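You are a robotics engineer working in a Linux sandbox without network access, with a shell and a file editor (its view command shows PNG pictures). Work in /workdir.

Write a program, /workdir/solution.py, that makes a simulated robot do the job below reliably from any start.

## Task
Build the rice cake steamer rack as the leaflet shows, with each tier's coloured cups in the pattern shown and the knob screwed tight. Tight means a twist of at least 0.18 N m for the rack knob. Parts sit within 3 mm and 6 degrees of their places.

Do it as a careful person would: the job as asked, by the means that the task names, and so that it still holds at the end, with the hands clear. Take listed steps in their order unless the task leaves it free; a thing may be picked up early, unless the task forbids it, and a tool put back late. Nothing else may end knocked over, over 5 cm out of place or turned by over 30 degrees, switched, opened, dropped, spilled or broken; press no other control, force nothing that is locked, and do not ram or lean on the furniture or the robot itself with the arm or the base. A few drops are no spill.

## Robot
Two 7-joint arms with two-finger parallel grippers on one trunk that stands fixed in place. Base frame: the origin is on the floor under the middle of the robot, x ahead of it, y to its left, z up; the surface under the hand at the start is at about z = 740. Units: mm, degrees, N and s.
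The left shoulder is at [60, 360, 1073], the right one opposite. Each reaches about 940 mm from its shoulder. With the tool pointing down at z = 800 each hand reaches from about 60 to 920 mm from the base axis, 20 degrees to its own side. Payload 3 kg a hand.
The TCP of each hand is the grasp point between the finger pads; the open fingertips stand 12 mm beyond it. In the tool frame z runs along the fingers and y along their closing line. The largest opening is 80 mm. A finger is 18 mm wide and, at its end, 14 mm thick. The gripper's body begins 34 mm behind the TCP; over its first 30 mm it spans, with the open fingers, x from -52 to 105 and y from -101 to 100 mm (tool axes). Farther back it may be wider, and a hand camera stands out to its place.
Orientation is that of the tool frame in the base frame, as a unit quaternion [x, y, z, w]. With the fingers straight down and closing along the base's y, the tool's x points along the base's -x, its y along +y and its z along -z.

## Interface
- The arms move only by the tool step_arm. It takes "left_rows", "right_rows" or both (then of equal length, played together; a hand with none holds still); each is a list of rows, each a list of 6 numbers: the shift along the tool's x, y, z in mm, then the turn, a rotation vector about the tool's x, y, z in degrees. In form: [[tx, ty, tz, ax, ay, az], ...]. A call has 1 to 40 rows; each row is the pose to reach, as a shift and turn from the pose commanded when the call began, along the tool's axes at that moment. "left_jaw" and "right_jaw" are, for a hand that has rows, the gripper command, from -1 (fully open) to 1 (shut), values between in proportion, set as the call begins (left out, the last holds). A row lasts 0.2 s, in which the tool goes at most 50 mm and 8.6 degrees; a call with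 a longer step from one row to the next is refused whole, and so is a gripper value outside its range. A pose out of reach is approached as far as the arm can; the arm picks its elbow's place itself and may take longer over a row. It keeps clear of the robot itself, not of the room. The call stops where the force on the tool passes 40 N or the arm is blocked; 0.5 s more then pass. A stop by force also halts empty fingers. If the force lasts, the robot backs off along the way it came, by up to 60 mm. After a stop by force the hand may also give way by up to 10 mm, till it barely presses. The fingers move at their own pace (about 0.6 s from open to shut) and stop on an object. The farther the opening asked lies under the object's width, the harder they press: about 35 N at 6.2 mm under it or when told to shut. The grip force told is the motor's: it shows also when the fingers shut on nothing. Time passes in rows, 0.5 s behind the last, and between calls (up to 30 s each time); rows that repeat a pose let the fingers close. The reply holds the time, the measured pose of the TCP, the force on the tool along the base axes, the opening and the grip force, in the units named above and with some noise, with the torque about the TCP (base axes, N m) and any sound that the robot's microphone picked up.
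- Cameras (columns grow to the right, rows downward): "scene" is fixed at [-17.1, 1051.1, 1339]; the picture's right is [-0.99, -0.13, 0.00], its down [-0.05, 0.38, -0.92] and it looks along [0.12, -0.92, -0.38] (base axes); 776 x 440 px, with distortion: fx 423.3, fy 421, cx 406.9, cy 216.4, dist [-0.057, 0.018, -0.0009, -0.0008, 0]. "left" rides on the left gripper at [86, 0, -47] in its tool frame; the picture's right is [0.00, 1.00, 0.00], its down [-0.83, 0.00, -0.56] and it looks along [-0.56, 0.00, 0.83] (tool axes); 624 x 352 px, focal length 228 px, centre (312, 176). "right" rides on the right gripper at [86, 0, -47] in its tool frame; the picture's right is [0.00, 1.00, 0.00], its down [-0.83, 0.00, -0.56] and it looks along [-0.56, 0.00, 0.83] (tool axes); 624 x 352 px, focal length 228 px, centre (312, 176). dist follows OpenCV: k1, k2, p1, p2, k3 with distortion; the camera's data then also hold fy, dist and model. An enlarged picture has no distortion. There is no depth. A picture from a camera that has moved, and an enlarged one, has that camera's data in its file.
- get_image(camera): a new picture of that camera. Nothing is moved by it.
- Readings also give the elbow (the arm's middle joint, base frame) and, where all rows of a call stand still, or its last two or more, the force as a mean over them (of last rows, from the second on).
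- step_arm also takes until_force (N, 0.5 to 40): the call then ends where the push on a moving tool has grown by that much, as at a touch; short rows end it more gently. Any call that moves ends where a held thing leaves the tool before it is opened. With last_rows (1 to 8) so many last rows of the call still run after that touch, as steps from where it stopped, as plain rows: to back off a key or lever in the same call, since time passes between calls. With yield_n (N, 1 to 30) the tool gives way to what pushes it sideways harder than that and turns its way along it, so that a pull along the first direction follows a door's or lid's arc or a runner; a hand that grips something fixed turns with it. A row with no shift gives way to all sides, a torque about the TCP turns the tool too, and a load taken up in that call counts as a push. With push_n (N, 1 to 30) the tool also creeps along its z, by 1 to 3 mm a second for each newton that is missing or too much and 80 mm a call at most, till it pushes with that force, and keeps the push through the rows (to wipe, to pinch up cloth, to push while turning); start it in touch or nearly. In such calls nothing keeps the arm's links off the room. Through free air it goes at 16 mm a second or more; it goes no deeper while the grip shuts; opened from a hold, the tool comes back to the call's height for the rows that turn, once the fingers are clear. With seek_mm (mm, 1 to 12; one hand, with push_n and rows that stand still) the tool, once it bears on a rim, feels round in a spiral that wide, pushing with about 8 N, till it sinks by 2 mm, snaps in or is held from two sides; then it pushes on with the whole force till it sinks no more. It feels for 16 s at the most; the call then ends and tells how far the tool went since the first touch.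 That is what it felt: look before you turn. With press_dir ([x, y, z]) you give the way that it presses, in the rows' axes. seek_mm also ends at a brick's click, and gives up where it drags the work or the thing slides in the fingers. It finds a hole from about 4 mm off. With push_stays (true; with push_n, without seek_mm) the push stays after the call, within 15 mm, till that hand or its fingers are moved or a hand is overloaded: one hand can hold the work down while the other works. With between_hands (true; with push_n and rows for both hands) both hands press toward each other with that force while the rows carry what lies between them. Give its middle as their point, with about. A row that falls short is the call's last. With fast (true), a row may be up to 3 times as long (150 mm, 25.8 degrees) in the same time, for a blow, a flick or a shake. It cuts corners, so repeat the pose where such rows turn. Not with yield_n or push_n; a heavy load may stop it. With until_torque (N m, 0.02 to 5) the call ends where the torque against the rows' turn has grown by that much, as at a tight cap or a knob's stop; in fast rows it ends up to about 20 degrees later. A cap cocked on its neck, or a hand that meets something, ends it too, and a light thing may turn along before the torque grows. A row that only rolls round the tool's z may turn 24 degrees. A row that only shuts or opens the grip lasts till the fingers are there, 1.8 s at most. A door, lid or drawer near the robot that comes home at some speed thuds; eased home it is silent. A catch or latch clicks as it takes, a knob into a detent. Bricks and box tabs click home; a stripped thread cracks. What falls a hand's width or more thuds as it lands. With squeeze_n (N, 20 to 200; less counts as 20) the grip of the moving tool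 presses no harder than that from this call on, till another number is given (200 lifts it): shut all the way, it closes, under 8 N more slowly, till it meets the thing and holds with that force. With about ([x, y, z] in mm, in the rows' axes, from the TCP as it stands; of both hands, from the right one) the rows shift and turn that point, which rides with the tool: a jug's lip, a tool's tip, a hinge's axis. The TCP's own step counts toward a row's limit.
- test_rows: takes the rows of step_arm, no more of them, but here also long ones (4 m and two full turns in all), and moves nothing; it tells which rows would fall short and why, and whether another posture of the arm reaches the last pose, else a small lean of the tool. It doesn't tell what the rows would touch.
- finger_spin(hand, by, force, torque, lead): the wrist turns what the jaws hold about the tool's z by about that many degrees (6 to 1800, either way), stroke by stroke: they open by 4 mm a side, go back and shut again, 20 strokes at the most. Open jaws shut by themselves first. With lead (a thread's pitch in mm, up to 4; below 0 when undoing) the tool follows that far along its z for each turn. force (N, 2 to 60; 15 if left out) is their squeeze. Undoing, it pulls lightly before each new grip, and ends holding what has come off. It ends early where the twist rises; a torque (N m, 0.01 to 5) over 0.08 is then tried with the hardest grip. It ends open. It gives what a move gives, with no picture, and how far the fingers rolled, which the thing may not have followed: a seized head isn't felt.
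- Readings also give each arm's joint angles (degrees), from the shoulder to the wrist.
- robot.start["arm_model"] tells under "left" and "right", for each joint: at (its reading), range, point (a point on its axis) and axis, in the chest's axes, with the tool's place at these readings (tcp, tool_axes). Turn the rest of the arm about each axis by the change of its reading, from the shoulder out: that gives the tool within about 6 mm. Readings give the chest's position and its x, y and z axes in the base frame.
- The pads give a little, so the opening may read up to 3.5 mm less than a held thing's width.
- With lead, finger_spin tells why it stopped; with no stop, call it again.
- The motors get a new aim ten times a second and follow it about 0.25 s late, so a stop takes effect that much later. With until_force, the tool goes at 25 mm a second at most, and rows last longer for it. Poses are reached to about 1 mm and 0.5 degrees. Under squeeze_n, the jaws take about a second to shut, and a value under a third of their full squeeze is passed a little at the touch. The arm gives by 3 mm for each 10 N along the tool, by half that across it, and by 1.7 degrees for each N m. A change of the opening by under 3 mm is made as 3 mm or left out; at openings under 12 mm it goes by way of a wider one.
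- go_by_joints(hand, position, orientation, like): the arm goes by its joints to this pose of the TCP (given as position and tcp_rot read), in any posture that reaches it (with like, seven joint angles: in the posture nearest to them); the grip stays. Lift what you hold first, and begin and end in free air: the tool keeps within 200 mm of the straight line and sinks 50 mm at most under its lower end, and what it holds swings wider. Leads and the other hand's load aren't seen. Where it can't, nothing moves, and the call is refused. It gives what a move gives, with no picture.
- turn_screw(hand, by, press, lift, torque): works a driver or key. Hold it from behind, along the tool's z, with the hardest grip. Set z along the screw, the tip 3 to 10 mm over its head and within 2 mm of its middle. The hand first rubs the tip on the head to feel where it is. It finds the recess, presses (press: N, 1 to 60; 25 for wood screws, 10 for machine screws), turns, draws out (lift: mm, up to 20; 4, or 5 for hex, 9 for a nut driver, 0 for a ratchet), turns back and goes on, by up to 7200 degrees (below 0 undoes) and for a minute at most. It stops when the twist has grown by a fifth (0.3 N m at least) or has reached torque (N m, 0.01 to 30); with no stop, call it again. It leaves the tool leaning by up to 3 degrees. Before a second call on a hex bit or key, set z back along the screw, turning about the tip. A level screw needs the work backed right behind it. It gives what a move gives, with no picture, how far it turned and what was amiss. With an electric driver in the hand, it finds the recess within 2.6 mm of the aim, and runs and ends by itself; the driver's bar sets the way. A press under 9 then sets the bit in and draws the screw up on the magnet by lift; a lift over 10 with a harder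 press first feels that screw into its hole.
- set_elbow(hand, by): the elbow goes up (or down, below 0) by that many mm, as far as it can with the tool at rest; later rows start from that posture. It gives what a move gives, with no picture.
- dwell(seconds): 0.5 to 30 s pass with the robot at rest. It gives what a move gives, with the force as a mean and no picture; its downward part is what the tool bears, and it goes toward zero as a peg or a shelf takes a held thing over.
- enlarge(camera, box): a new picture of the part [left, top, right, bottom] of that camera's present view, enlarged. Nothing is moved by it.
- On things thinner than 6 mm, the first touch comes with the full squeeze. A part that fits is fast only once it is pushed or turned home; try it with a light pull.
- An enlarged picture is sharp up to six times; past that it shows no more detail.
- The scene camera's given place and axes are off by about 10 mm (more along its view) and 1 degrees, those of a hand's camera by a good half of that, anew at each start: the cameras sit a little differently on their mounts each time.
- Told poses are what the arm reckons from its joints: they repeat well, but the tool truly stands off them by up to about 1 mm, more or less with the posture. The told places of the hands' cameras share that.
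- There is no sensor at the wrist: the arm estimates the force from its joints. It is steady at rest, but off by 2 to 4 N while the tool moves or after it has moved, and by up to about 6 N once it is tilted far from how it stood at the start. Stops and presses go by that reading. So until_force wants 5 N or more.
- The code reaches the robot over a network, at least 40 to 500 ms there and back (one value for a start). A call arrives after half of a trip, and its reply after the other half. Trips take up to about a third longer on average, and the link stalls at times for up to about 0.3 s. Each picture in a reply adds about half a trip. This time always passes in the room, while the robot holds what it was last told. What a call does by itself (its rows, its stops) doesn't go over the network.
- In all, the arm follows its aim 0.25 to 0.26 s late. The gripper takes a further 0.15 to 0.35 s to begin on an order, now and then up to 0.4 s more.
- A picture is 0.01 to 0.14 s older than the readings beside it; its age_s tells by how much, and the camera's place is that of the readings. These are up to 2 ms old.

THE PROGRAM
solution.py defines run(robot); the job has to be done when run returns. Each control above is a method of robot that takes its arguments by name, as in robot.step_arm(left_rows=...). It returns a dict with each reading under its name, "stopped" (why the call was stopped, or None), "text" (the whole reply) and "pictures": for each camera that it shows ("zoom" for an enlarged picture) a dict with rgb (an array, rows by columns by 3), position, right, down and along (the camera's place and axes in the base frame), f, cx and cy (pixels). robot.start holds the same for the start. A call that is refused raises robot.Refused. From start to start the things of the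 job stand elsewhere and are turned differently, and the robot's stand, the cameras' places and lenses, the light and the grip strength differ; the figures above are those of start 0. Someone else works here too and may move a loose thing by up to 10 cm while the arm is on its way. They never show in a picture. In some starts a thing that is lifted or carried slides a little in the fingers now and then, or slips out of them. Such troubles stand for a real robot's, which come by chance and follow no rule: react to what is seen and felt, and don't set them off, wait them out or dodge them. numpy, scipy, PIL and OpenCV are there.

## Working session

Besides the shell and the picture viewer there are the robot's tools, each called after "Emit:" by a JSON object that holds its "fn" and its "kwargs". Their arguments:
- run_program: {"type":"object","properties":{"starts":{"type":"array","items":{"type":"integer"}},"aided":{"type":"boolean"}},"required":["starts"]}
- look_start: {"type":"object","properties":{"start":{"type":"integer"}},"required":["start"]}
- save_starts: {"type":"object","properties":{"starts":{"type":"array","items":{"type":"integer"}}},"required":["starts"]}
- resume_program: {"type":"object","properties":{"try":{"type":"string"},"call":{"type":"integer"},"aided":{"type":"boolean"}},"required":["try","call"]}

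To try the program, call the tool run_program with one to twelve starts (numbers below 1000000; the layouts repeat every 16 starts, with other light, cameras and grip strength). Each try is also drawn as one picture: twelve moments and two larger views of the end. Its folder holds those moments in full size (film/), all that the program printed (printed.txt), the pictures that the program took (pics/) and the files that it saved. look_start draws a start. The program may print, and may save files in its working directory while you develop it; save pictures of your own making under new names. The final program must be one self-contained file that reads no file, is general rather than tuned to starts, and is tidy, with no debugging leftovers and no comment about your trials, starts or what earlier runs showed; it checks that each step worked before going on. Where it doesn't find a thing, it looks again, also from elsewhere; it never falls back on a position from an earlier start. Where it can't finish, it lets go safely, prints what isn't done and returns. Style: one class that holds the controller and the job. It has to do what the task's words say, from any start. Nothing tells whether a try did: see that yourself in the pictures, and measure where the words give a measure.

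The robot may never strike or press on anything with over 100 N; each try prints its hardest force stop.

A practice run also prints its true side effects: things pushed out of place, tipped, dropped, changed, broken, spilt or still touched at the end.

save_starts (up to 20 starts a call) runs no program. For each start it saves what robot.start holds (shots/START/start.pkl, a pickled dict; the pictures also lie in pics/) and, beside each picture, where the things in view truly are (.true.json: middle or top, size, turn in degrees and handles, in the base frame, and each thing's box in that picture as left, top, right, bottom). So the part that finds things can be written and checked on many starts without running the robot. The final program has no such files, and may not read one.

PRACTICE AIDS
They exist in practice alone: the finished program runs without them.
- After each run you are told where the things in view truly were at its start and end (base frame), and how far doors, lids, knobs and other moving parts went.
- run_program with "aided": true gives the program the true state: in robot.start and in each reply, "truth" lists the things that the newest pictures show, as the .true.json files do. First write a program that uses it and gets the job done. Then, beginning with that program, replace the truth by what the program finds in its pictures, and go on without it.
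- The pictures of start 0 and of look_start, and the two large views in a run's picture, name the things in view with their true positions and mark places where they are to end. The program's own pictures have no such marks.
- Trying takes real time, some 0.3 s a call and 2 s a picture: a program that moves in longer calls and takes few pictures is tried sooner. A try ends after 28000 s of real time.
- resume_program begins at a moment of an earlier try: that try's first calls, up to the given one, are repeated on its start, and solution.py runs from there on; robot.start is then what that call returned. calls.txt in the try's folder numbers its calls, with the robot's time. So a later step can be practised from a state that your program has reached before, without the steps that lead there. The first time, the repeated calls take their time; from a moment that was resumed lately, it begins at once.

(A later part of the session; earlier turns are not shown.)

View /workdir/tmp/m1.png

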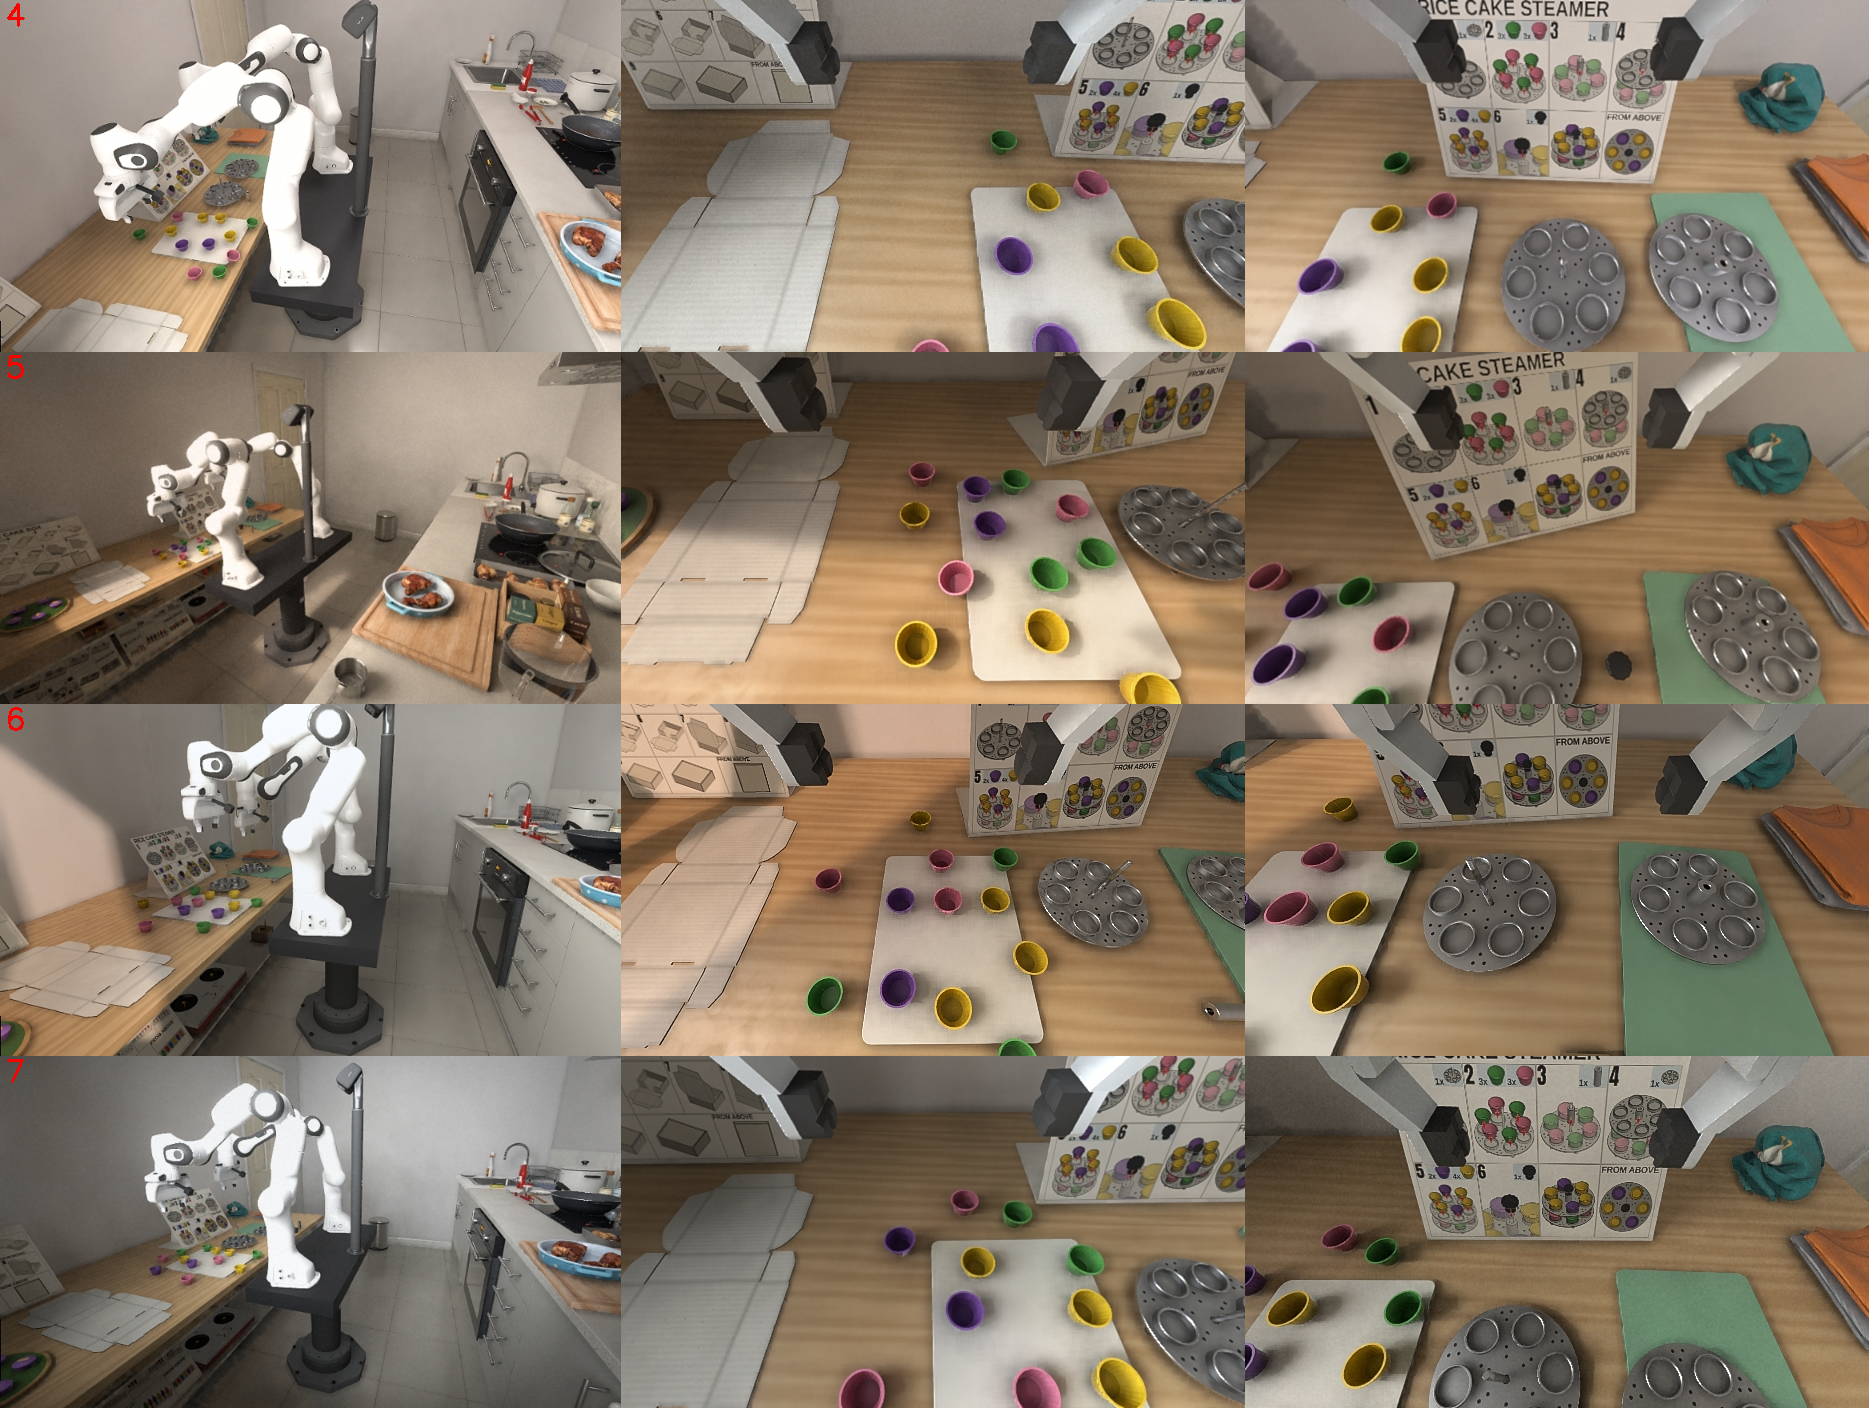

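View /workdir/tmp/m2.png

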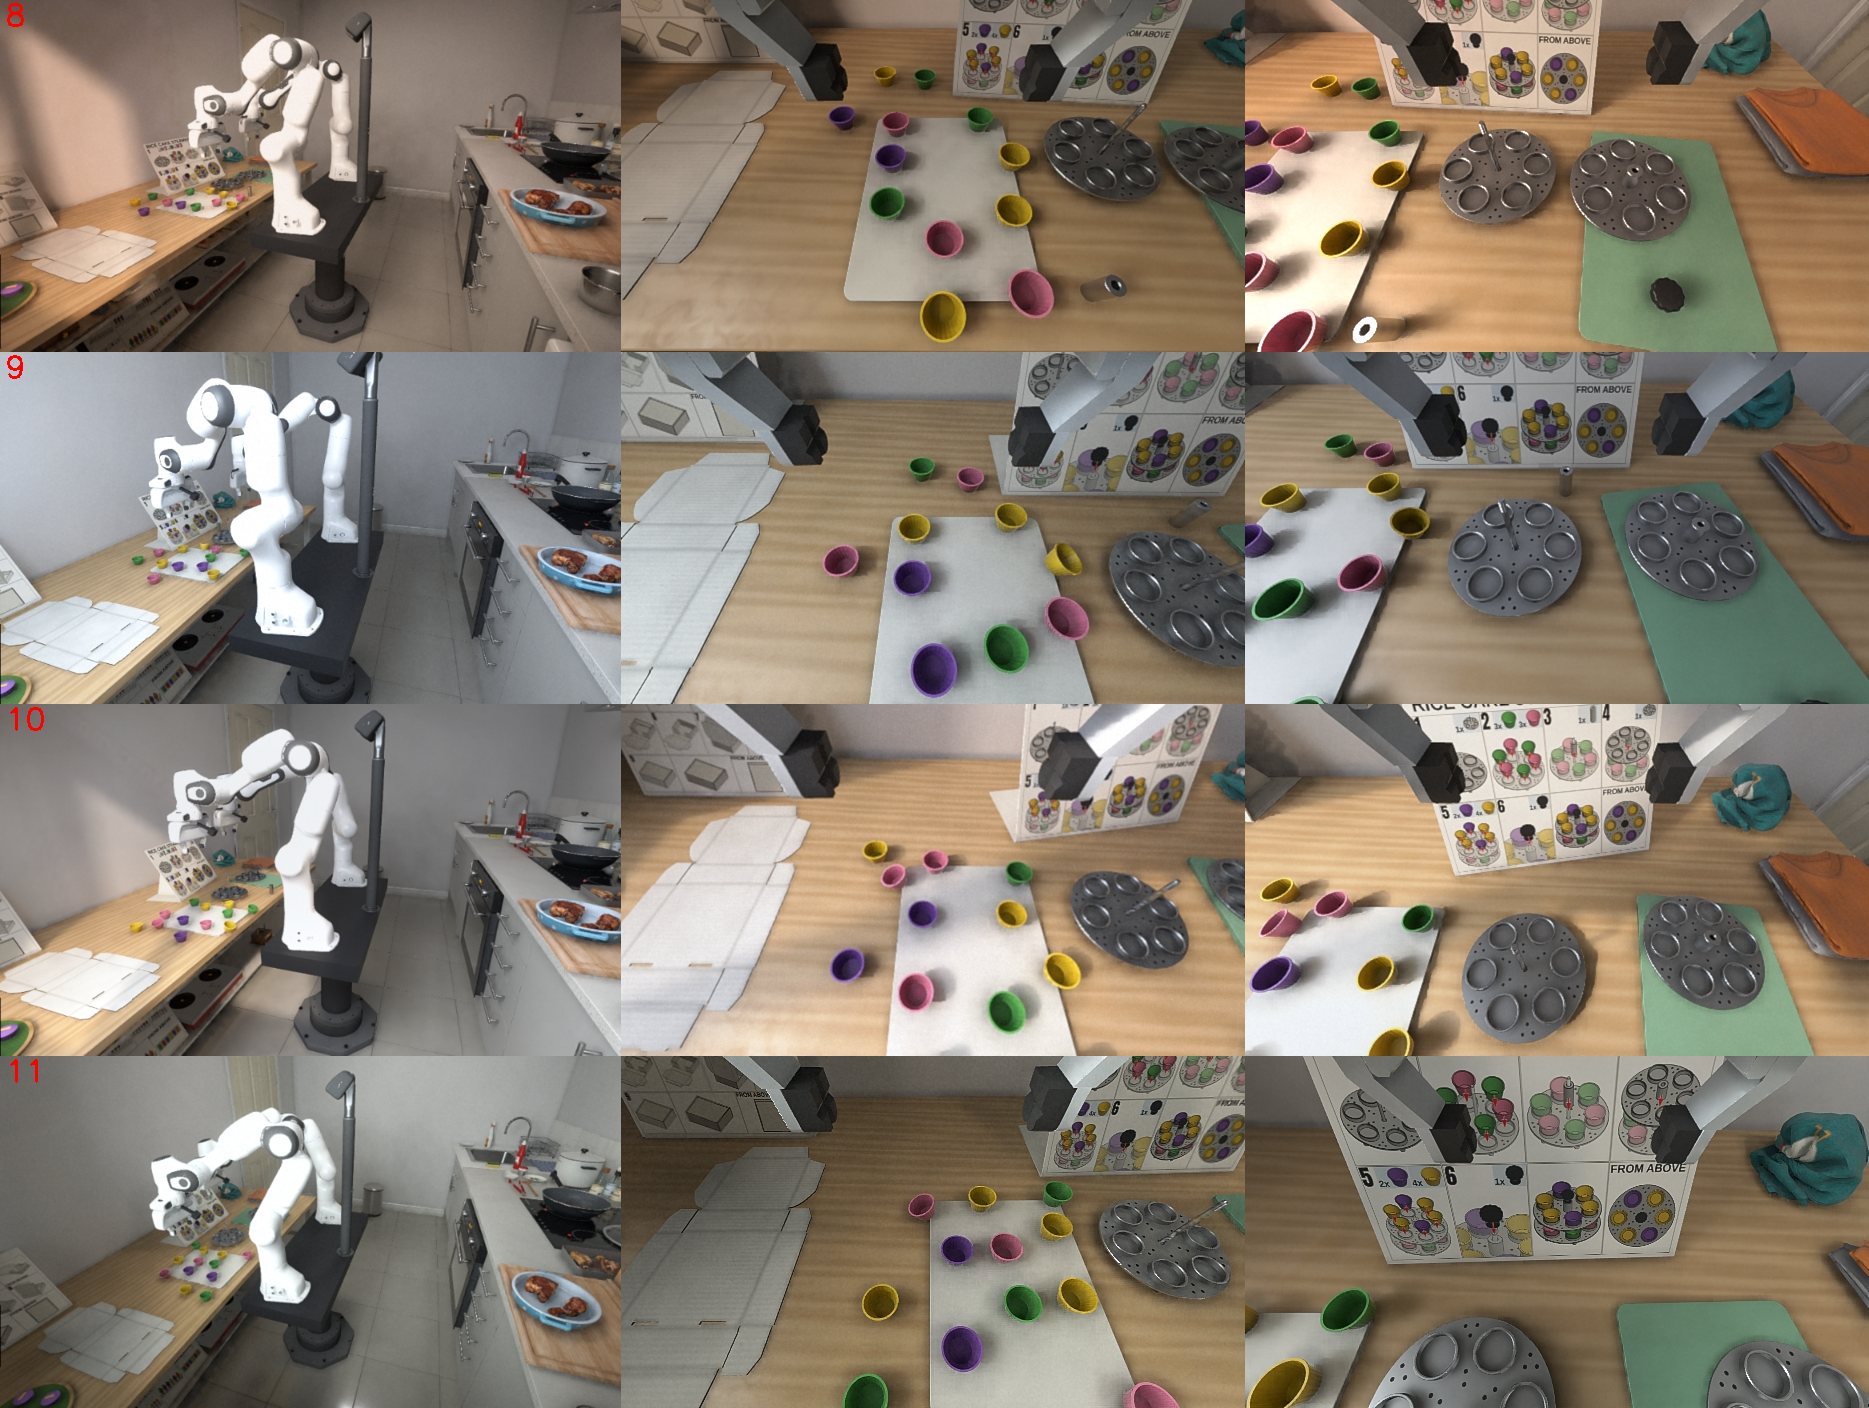

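View /workdir/tmp/m3.png

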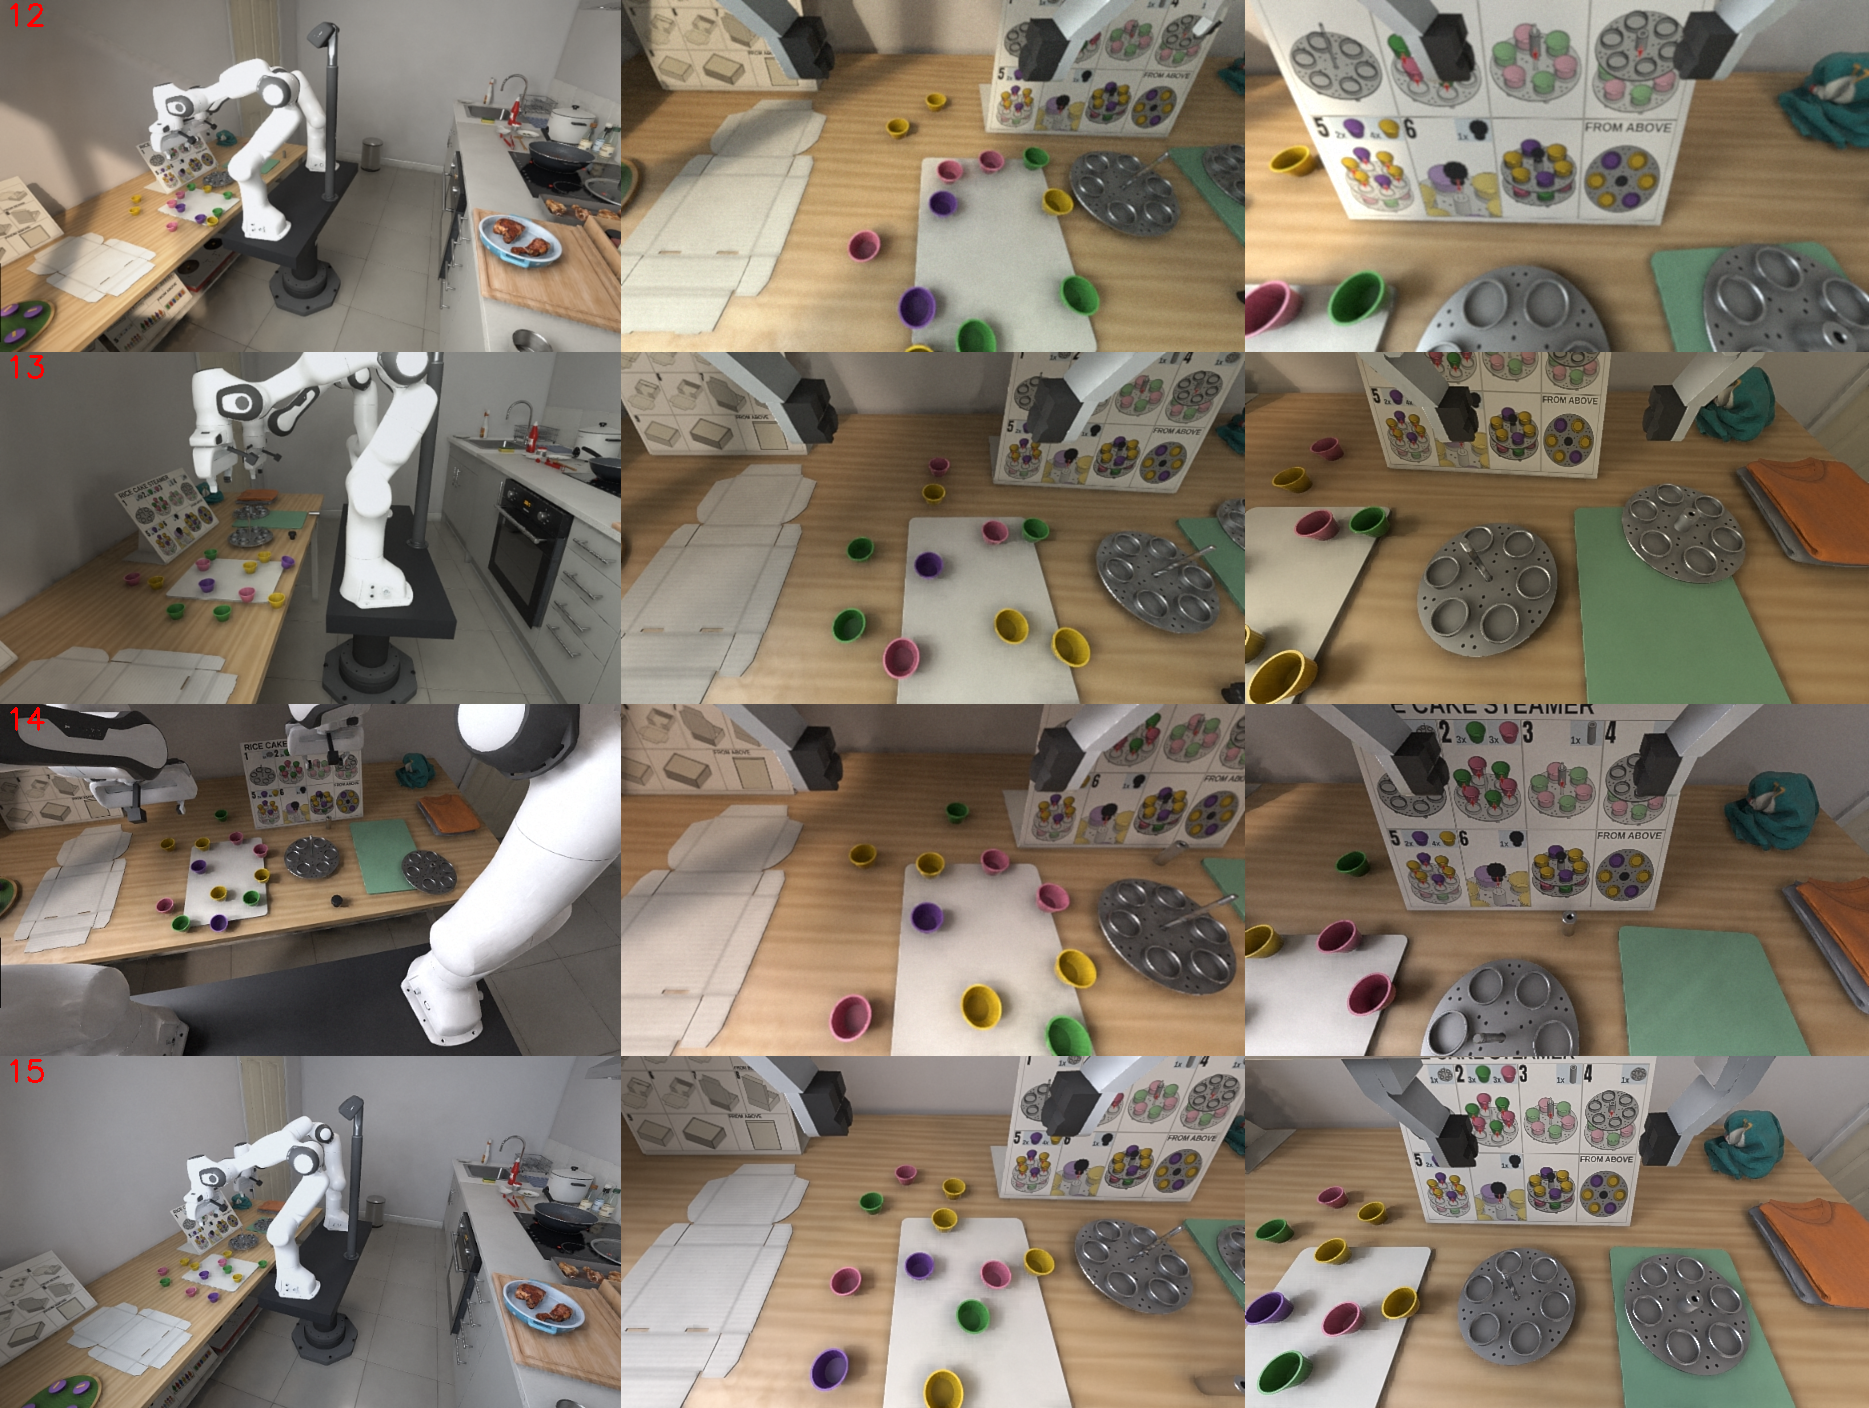

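```bash
cd /workdir; mkdir -p dev; cat > dev/base.py <<'E'
import numpy as np, cv2, pickle, time
from scipy.spatial.transform import Rotation as Rot

DOWN = np.diag([-1.0, 1.0, -1.0])
def rz(a): return Rot.from_euler('z', a, degrees=True).as_matrix()
def ry(a): return Rot.from_euler('y', a, degrees=True).as_matrix()
def rx(a): return Rot.from_euler('x', a, degrees=True).as_matrix()

class C:
    def __init__(s, robot):
        s.r = robot; s.last = robot.start; s.n = 0
        s.cmd = {h: s.pose(h) for h in ('left', 'right')}
        s.truth = {}
        s.note(robot.start)
    def note(s, rep):
        if 'left_position' in rep: s.last = rep
        if rep.get('truth'): s.tr = rep['truth']
        return rep
    def pose(s, h):
        return np.array(s.last[h + '_position'], float), Rot.from_quat(s.last[h + '_tcp_rot']).as_matrix()
    def move(s, h, p, R=None, step=40, turn=8, hold=0, jaw=None, **kw):
        p0, R0 = s.cmd[h]
        R = R0 if R is None else R
        p = np.array(p, float)
        d = R0.T @ (p - p0); w = Rot.from_matrix(R0.T @ R).as_rotvec(degrees=True)
        n = int(max(1, np.ceil(np.linalg.norm(d) / step), np.ceil(np.linalg.norm(w) / turn)))
        rows = [list(np.r_[d, w] * (i + 1) / n) for i in range(n)]
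        rows += [rows[-1]] * hold
        a = {h + '_rows': [[float(v) for v in r] for r in rows]}
        if jaw is not None: a[h + '_jaw'] = jaw
        rep = s.note(s.r.step_arm(**a, **kw))
        s.cmd[h] = (p, R) if not rep['stopped'] else s.pose(h)
        print('move', h, np.round(p, 1), '->', rep[h + '_position'], rep[h + '_ft_force'], rep[h + '_finger_gap'], rep['stopped'], rep['time_s'], list(rep.get('pictures', {})))
        return rep
    def pic(s, cam, box=None, name=None):
        rep = s.r.get_image(camera=cam) if box is None else s.r.enlarge(camera=cam, box=box)
        s.note(rep)
        p = rep['pictures'][cam if box is None else 'zoom']
        if name:
            pickle.dump((p, {k: v for k, v in s.last.items() if k != 'pictures'}, rep.get('truth')), open(name + '.pkl', 'wb'))
        return p
E
cat > dev/e1.py <<'E'
def run(robot):
    c = C(robot)
    print(robot.start['truth'])
    r = c.move('right', [600, -230, 1050], DOWN)
    print(r['text']); print(r.keys())
    r = c.move('right', [560, -230, 1050], ry(-20) @ DOWN)
    r = robot.get_image(camera='right'); print(r['text'], r.keys())
    r = robot.enlarge(camera='right', box=[200, 60, 424, 260]); print(r['text'], r.keys(), {k: (v if k != 'rgb' else v.shape) for k, v in r['pictures']['zoom'].items()})
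    r = c.move('right', [600, -230, 1100], ry(-35) @ DOWN)
    c.pic('right')
    p = c.pic('right', [0, 0, 624, 352]); print(p['rgb'].shape, p['f'])
    p = c.pic('right', [200, 0, 312, 100]); print(p['rgb'].shape, p['f'])
    p = c.pic('right', [312, 0, 424, 100]); print(p['rgb'].shape, p['f'])
    p = c.pic('right', [200, 80, 312, 180]); print(p['rgb'].shape, p['f'])
    p = c.pic('right', [312, 80, 424, 180]); print(p['rgb'].shape, p['f'])
    r = c.move('right', [540, -172, 950], DOWN)
    c.pic('right'); c.pic('right', [200, 0, 424, 200])
    r = c.move('right', [500, -442, 900], DOWN)
    c.pic('right'); c.pic('right', [200, 50, 424, 250])
    r = c.move('right', [380, -406, 830], DOWN)
    c.pic('right'); c.pic('right', [262, 60, 362, 160])
    r = c.move('right', [400, -233, 850], DOWN)
    c.pic('right'); c.pic('right', [262, 60, 362, 200])
    r = c.move('left', [576, 318, 830], DOWN)
    c.pic('left'); c.pic('left', [242, 80, 382, 220])
E
cat dev/base.py dev/e1.py > solution.py
```

```text
(no output)
```

Emit:
{"fn": "run_program", "kwargs": {"starts": [0], "aided": true}}

```text
start 0: the program ran to its end; ended at 14 s after 26 calls; force stops 0; side effects: none; picture: runs/002_start0/film.png
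truly, at the start (base frame, mm): steamer rack base middle [575.0, -172.0, 800.0], turned -87.0 degrees; pink cake cup middle [672.0, 173.0, 762.0], turned -108.0 degrees; green cake cup middle [405.0, 122.0, 762.0], turned 64.0 degrees; pink cake cup middle [715.0, 254.0, 759.0], turned 135.0 degrees; green cake cup middle [498.0, 126.0, 762.0], turned -90.0 degrees; pink cake cup middle [492.0, 206.0, 762.0], turned 55.0 degrees; green cake cup middle [688.0, 19.0, 762.0], turned 125.0 degrees; yellow cake cup middle [485.0, 18.0, 762.0], turned 95.0 degrees; yellow cake cup middle [696.0, 92.0, 762.0], turned 6.0 degrees; purple cake cup middle [413.0, 338.0, 754.0], turned -49.0 degrees; yellow cake cup middle [564.0, 46.0, 762.0], turned -172.0 degrees; yellow cake cup middle [576.0, 318.0, 754.0], turned -161.0 degrees; purple cake cup middle [580.0, 209.0, 762.0], turned -90.0 degrees; spacer tube middle [405.0, -233.0, 766.0], turned 18.0 degrees; steamer rack tier middle [598.0, -442.0, 767.0], turned 29.0 degrees; rack knob middle [367.0, -406.0, 755.0], turned -8.0 degrees
truly, at the end (base frame, mm): steamer rack base middle [575.0, -172.0, 800.0], turned -87.0 degrees; pink cake cup middle [672.0, 173.0, 762.0], turned -108.0 degrees; green cake cup middle [405.0, 122.0, 762.0], turned 64.0 degrees; pink cake cup middle [715.0, 254.0, 759.0], turned 135.0 degrees; green cake cup middle [498.0, 126.0, 762.0], turned -90.0 degrees; pink cake cup middle [492.0, 206.0, 762.0], turned 55.0 degrees; green cake cup middle [688.0, 19.0, 762.0], turned 125.0 degrees; yellow cake cup middle [485.0, 18.0, 762.0], turned 95.0 degrees; yellow cake cup middle [696.0, 92.0, 762.0], turned 6.0 degrees; purple cake cup middle [413.0, 338.0, 754.0], turned -49.0 degrees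; yellow cake cup middle [564.0, 46.0, 762.0], turned -172.0 degrees; yellow cake cup middle [576.0, 318.0, 754.0], turned -161.0 degrees; purple cake cup middle [580.0, 209.0, 762.0], turned -90.0 degrees; spacer tube middle [405.0, -233.0, 766.0], turned 18.0 degrees; steamer rack tier middle [598.0, -442.0, 767.0], turned 29.0 degrees; rack knob middle [367.0, -406.0, 755.0], turned -8.0 degrees
t [ 600. -230. 1050.] -> [599.9, -229.9, 1050.1] [-0.6, 0.2, 0.8] 80.0 None 1.0 []
time_s: 1.0
left_position: [582.0, 277.7, 1015.2]
left_tcp_rot: [0.0, 1.0, 0.0, 0.0]
left_ft_force: [-0.3, 0.4, -1.2]
left_moment: [-0.1, -0.04, -0.02]
left_finger_gap: 80.0
left_gripper_force: 0.0
left_joint angles: [6.3, 0.3, 2.7, 126.8, 0.0, 52.9, 9.0]
left_elbow: [143.0, 347.0, 1389.1]
right_position: [599.9, -229.9, 1050.1]
right_tcp_rot: [-0.001, 1.0, 0.0, 0.001]
right_ft_force: [-0.6, 0.2, 0.8]
right_moment: [0.02, -0.06, -0.09]
right_finger_gap: 80.0
right_gripper_force: 0.1
right_joint angles: [8.3, 2.4, 5.3, 118.8, -0.3, 58.7, 13.7]
right_elbow: [152.9, -339.0, 1385.1]
right joints allow a turn about the tool's z of: [100.0, -220.0]
chest position: [0.1, -0.1, 1072.9]
chest axes: [[1.0, 0.0, -0.0001], [0.0, 1.0, 0.0], [0.0001, 0.0, 1.0]]
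dict_keys(['stopped', 'text', 'time_s', 'left_position', 'left_tcp_rot', 'left_ft_force', 'left_moment', 'left_finger_gap', 'left_gripper_force', 'left_joint angles', 'left_elbow', 'right_position', 'right_tcp_rot', 'right_ft_force', 'right_moment', 'right_finger_gap', 'right_gripper_force', 'right_joint angles', 'right_elbow', "right joints allow a turn about the tool's z of", 'chest position', 'chest axes', 'truth', 'pictures'])
move right [ 560. -230. 1050.] -> [559.7, -230.1, 1050.2] [-0.4, 0.5, -0.5] 80.0 None 2.2 []
taken dict_keys(['stopped', 'text', 'taken', 'truth', 'pictures'])
1.76 times; it has an f, cx and cy of its own dict_keys(['stopped', 'text', '1.76 times; it has an f, cx and cy of its own', 'truth', 'pictures']) {'position': array([ 463.3, -229.5, 1065.1]), 'right': array([ 1.5e-03,  1.0e+00, -9.0e-04]), 'down': array([ 5.852e-01, -1.000e-04,  8.109e-01]), 'along': array([ 0.8109, -0.0017, -0.5852]), 'f': 401.9, 'cx': 312.0, 'cy': 204.2, 'age_s': 0.086, 'rgb': (352, 624, 3)}
move right [ 600. -230. 1100.] -> [599.4, -230.2, 1099.9] [-2.2, -0.5, -1.1] 80.0 None 3.5 []
(352, 624, 3) 228.4
(352, 624, 3) 803.9
(352, 624, 3) 803.9
(352, 624, 3) 803.9
(352, 624, 3) 803.9
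move right [ 540. -172.  950.] -> [539.7, -171.6, 949.4] [-0.9, -0.3, 1.2] 80.0 None 5.7 []
move right [ 500. -442.  900.] -> [500.0, -441.3, 900.7] [-1.5, 0.1, 0.7] 80.0 None 8.6 []
move right [ 380. -406.  830.] -> [380.4, -406.6, 830.2] [-0.9, 0.5, 0.9] 80.0 None 10.8 []
move right [ 400. -233.  850.] -> [400.0, -232.8, 850.5] [-1.7, -0.2, -1.0] 80.0 None 12.6 []
move left [576. 318. 830.] -> [576.3, 317.8, 830.0] [1.5, 0.8, 1.8] 80.0 None 14.3 []
```

```bash
cd /workdir; ls runs/002_start0 runs/002_start0/pics | head -80; cat runs/002_start0/calls.txt | cut -c1-150; head -c 1500 runs/002_start0/printed.txt
```

```text
runs/002_start0:
calls.txt
film
film.png
pics
printed.txt
solution.py

runs/002_start0/pics:
000_left.json
000_left.png
000_right.json
000_right.png
000_scene.json
000_scene.png
003_right.json
003_right.png
004_zoom.json
004_zoom.png
006_right.json
006_right.png
007_zoom.json
007_zoom.png
008_zoom.json
008_zoom.png
009_zoom.json
009_zoom.png
010_zoom.json
010_zoom.png
011_zoom.json
011_zoom.png
014_right.json
014_right.png
015_zoom.json
015_zoom.png
017_right.json
017_right.png
018_zoom.json
018_zoom.png
021_right.json
021_right.png
022_zoom.json
022_zoom.png
024_right.json
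024_right.png
025_zoom.json
025_zoom.png
027_left.json
027_left.png
028_zoom.json
028_zoom.png
1 1.0 s step_arm
2 2.2 s step_arm
3 2.3 s get_image
4 2.3 s enlarge
5 3.5 s step_arm
6 3.5 s get_image
7 3.6 s enlarge
8 3.7 s enlarge
9 3.8 s enlarge
10 3.9 s enlarge
11 4.0 s enlarge
12 5.7 s step_arm
13 5.8 s get_image
14 5.8 s enlarge
15 8.6 s step_arm
16 8.6 s get_image
17 8.7 s enlarge
18 10.8 s step_arm
19 10.9 s get_image
20 11.0 s enlarge
21 12.6 s step_arm
22 12.6 s get_image
23 12.7 s enlarge
24 14.3 s step_arm
25 14.3 s get_image
26 14.4 s enlarge
[{'name': 'steamer rack base', 'centre': [575.0, -172.0, 800.0], 'size': [190.0, 190.0, 120.0], 'yaw': -87.0, 'tilt': 0, 'foot_top_z': [740.0, 860.0]}, {'name': 'pink cake cup', 'centre': [672.0, 173.0, 762.0], 'size': [49.0, 47.0, 28.0], 'yaw': -108.0, 'tilt': 0, 'foot_top_z': [748.0, 776.0]}, {'name': 'green cake cup', 'centre': [405.0, 122.0, 762.0], 'size': [49.0, 47.0, 28.0], 'yaw': 64.0, 'tilt': 0, 'foot_top_z': [748.0, 776.0]}, {'name': 'pink cake cup', 'centre': [715.0, 254.0, 759.0], 'size': [49.0, 47.0, 28.0], 'yaw': 135.0, 'tilt': 21, 'foot_top_z': [734.0, 783.0]}, {'name': 'green cake cup', 'centre': [498.0, 126.0, 762.0], 'size': [49.0, 47.0, 28.0], 'yaw': -90.0, 'tilt': 0, 'foot_top_z': [748.0, 776.0]}, {'name': 'pink cake cup', 'centre': [492.0, 206.0, 762.0], 'size': [49.0, 47.0, 28.0], 'yaw': 55.0, 'tilt': 0, 'foot_top_z': [748.0, 776.0]}, {'name': 'green cake cup', 'centre': [688.0, 19.0, 762.0], 'size': [49.0, 47.0, 28.0], 'yaw': 125.0, 'tilt': 0, 'foot_top_z': [748.0, 776.0]}, {'name': 'yellow cake cup', 'centre': [485.0, 18.0, 762.0], 'size': [49.0, 47.0, 28.0], 'yaw': 95.0, 'tilt': 0, 'foot_top_z': [748.0, 776.0]}, {'name': 'yellow cake cup', 'centre': [696.0, 92.0, 762.0], 'size': [49.0, 47.0, 28.0],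 'yaw': 6.0, 'tilt': 0, 'foot_top_z': [748.0, 776.0]}, {'name': 'purple cake cup', 'centre': [413.0, 338.0, 754.0], 'size': [49.0, 47.0, 28.0], 'yaw': -49.0, 'tilt': 0, 'foot_top_z': [740.0, 768.0]}, {'name': 'yellow cake cup', 'centre': [564.0, 46.0, 762.0]
```

```bash
cd /workdir; cat > tmp/grid.py <<'E'
import sys,cv2,numpy as np
# grid.py out cols rot files...
out=sys.argv[1]; cols=int(sys.argv[2]); rot=int(sys.argv[3])
ims=[]
for f in sys.argv[4:]:
    im=cv2.imread(f)
    if rot: im=im[::-1,::-1].copy()
    im=cv2.resize(im,(624,352)) if im.shape[:2]!=(352,624) else im
    cv2.putText(im,f.split('/')[-1],(3,14),0,0.45,(0,0,255),1)
    ims.append(im)
while len(ims)%cols: ims.append(np.zeros_like(ims[0]))
cv2.imwrite(out,np.vstack([np.hstack(ims[i:i+cols]) for i in range(0,len(ims),cols)]))
E
P=runs/002_start0/pics; python3 tmp/grid.py tmp/a.png 2 1 $P/004_zoom.png $P/006_right.png $P/011_zoom.png $P/010_zoom.png $P/009_zoom.png $P/008_zoom.png;  python3 tmp/grid.py tmp/b.png 2 1 $P/01[4578]*.png $P/02*.png
```

```text
(no output)
```

View /workdir/tmp/a.png

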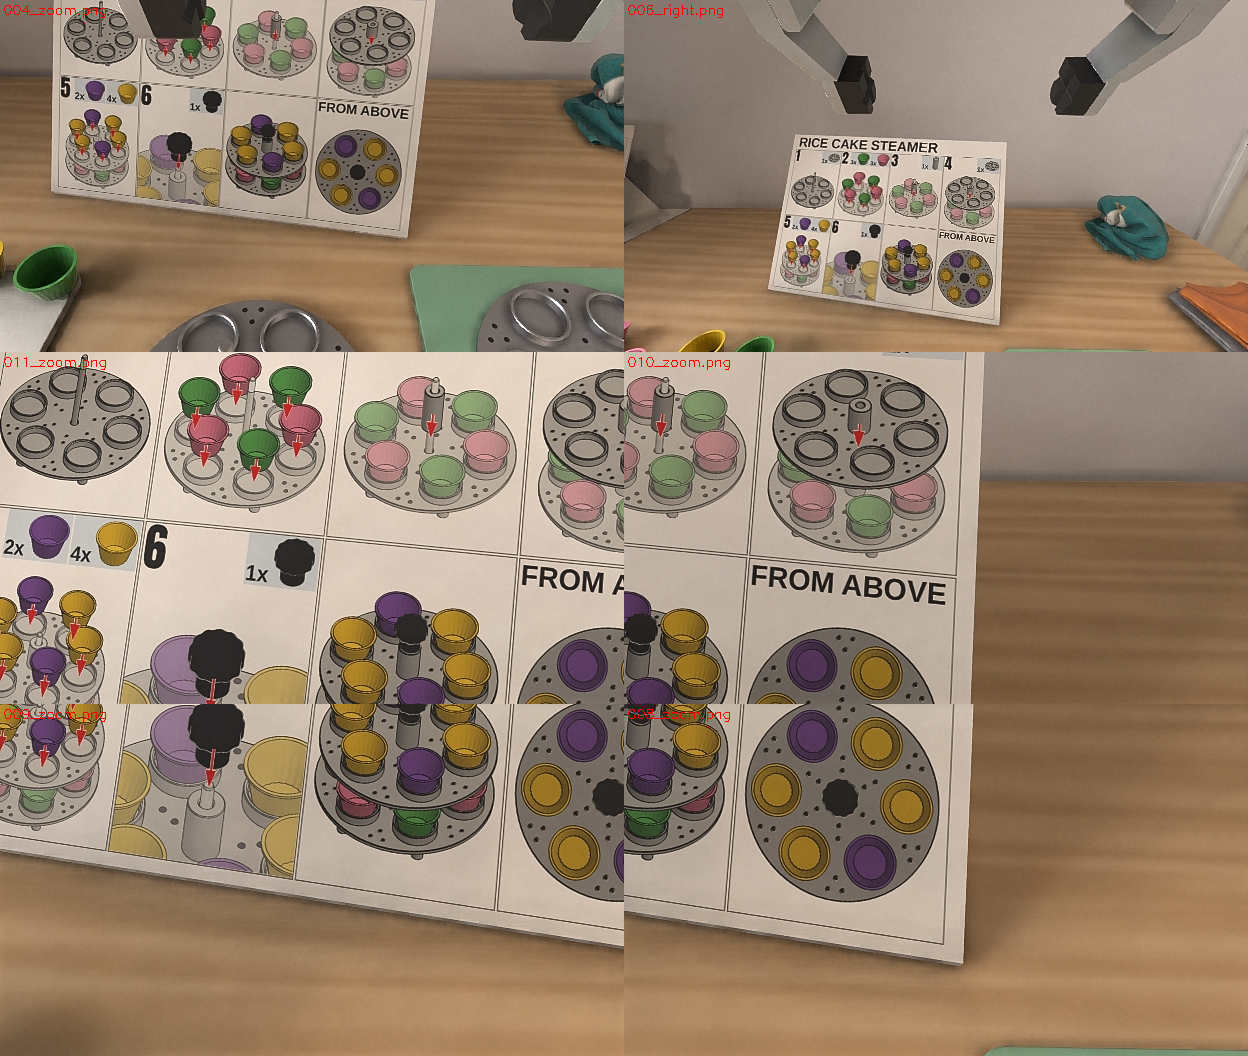

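View /workdir/tmp/b.png

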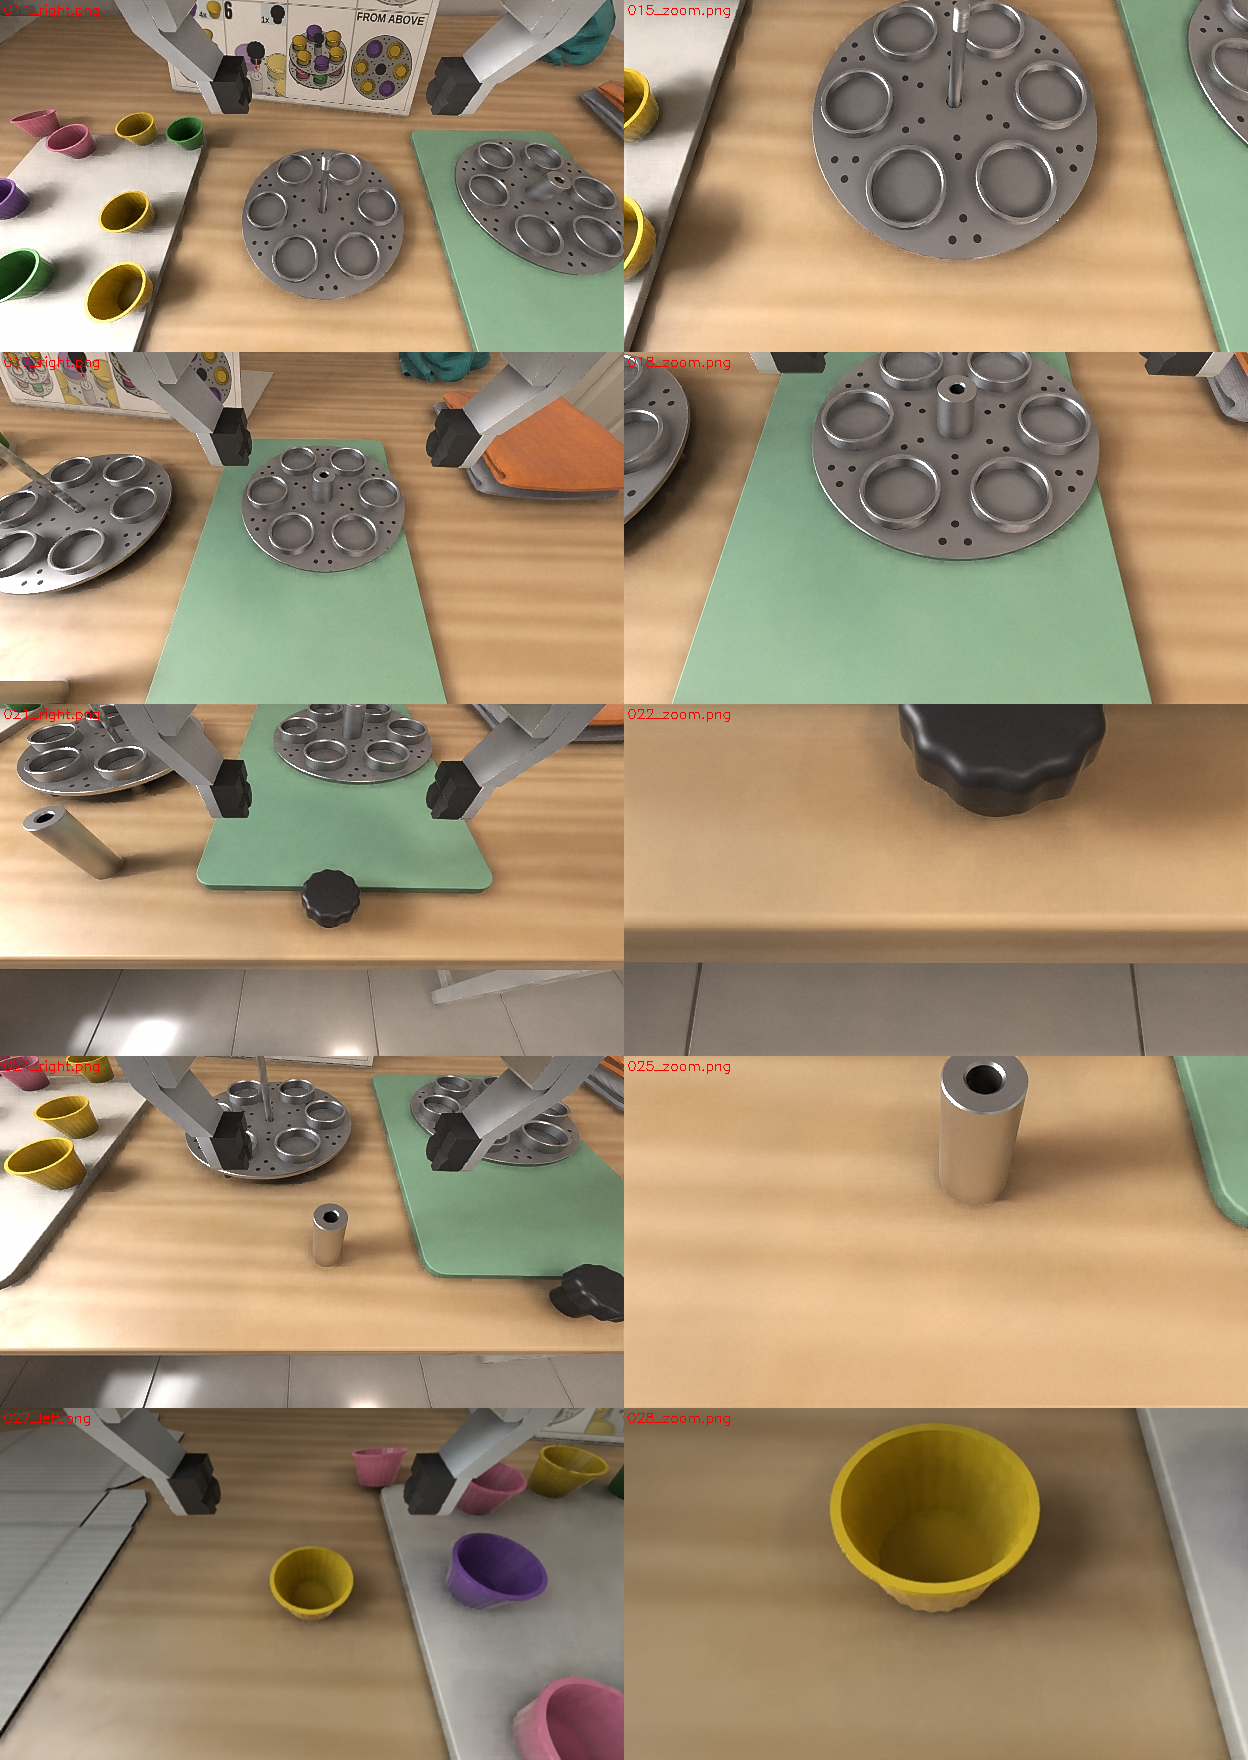

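```bash
cd /workdir; cat >> dev/base.py <<'E'
    def look(s, h, target, dist, yaw, elev):
        """camera looks at target from azimuth yaw (0: looking along +x), elev degrees above horizontal"""
        R = rz(yaw) @ ry(elev - 55.86) @ DOWN
        along = R @ np.array([-0.5612, 0, 0.8277])
        cam = np.array(target, float) - dist * along
        return s.move(h, cam - R @ np.array([86, 0, -47.0]), R, hold=2)
    def zoom(s, cam, k, name=None, at=(312, 176)):
        w, hh = 312 / k, 176 / k
        return s.pic(cam, [at[0] - w, at[1] - hh, at[0] + w, at[1] + hh], name)
E
cat > dev/e2.py <<'E'
def run(robot):
    c = C(robot)
    c.move('left', [450, 450, 1050], DOWN)
    B = [575, -172, 752]
    i = 0
    for yaw, el, d in [(0, 56, 280), (0, 85, 280), (60, 60, 280), (120, 60, 280), (60, 80, 250), (-40, 60, 280), (-80, 70, 280), (0, 35, 300)]:
        r = c.look('right', B, d, yaw, el)
        print(r['right_joint angles'])
        c.zoom('right', 2, f'base{i}'); i += 1
    c.look('right', [575, -172, 800], 230, 30, 15); c.zoom('right', 2.2, 'baseside')
    c.look('right', [575, -172, 850], 170, 30, 10); c.zoom('right', 6, 'rodtop')
    c.move('right', [450, -300, 1000], DOWN)
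    T = [598, -442, 752]
    i = 0
    for yaw, el, d in [(0, 56, 260), (0, 85, 260), (60, 60, 260), (-60, 60, 260), (0, 30, 240)]:
        r = c.look('right', T, d, yaw, el)
        c.zoom('right', 1.8, f'tier{i}'); i += 1
    c.look('right', [598, -442, 786], 160, 0, 70); c.zoom('right', 6, 'hub')
    c.look('right', [367, -406, 755], 170, 0, 20); c.zoom('right', 5, 'knobside')
    c.look('right', [367, -406, 770], 170, 0, 80); c.zoom('right', 5, 'knobtop')
    c.look('right', [405, -233, 792], 170, 0, 80); c.zoom('right', 6, 'sptop')
    c.look('right', [405, -233, 766], 170, 0, 25); c.zoom('right', 4, 'spside')
    c.move('right', [450, -300, 1000], DOWN)
    c.look('left', [413, 338, 754], 170, 0, 20); c.zoom('left', 5, 'cupside')
    c.look('left', [413, 338, 768], 170, 0, 85); c.zoom('left', 4, 'cuptop')
    c.move('left', [450, 350, 1000], DOWN)
    c.move('right', [500, -50, 1000], DOWN)
    c.look('left', [500, -50, 1060], 330, -90, 5); c.pic('left', name='grip0'); c.zoom('left', 2, 'grip1')
    c.move('right', [500, -50, 1000], rz(90) @ DOWN); c.zoom('left', 2, 'grip2')
    c.move('right', [500, -50, 1000], rz(-90) @ DOWN, jaw=-0.25); c.zoom('left', 2, 'grip3')
    c.look('left', [500, -50, 1010], 330, -90, 5); c.zoom('left', 6, 'grip4')
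    c.move('right', [500, -50, 1000], DOWN); c.zoom('left', 6, 'grip5')
    print(robot.test_rows(right_rows=[[-400, 0, 200, 0, 0, 0]]))
    print(robot.test_rows(right_rows=[[0, 0, 0, 0, 0, 170]]))
    print(robot.test_rows(right_rows=[[0, 0, 0, 0, 0, 17]]))
E
cat dev/base.py dev/e2.py > solution.py
```

```text
(no output)
```

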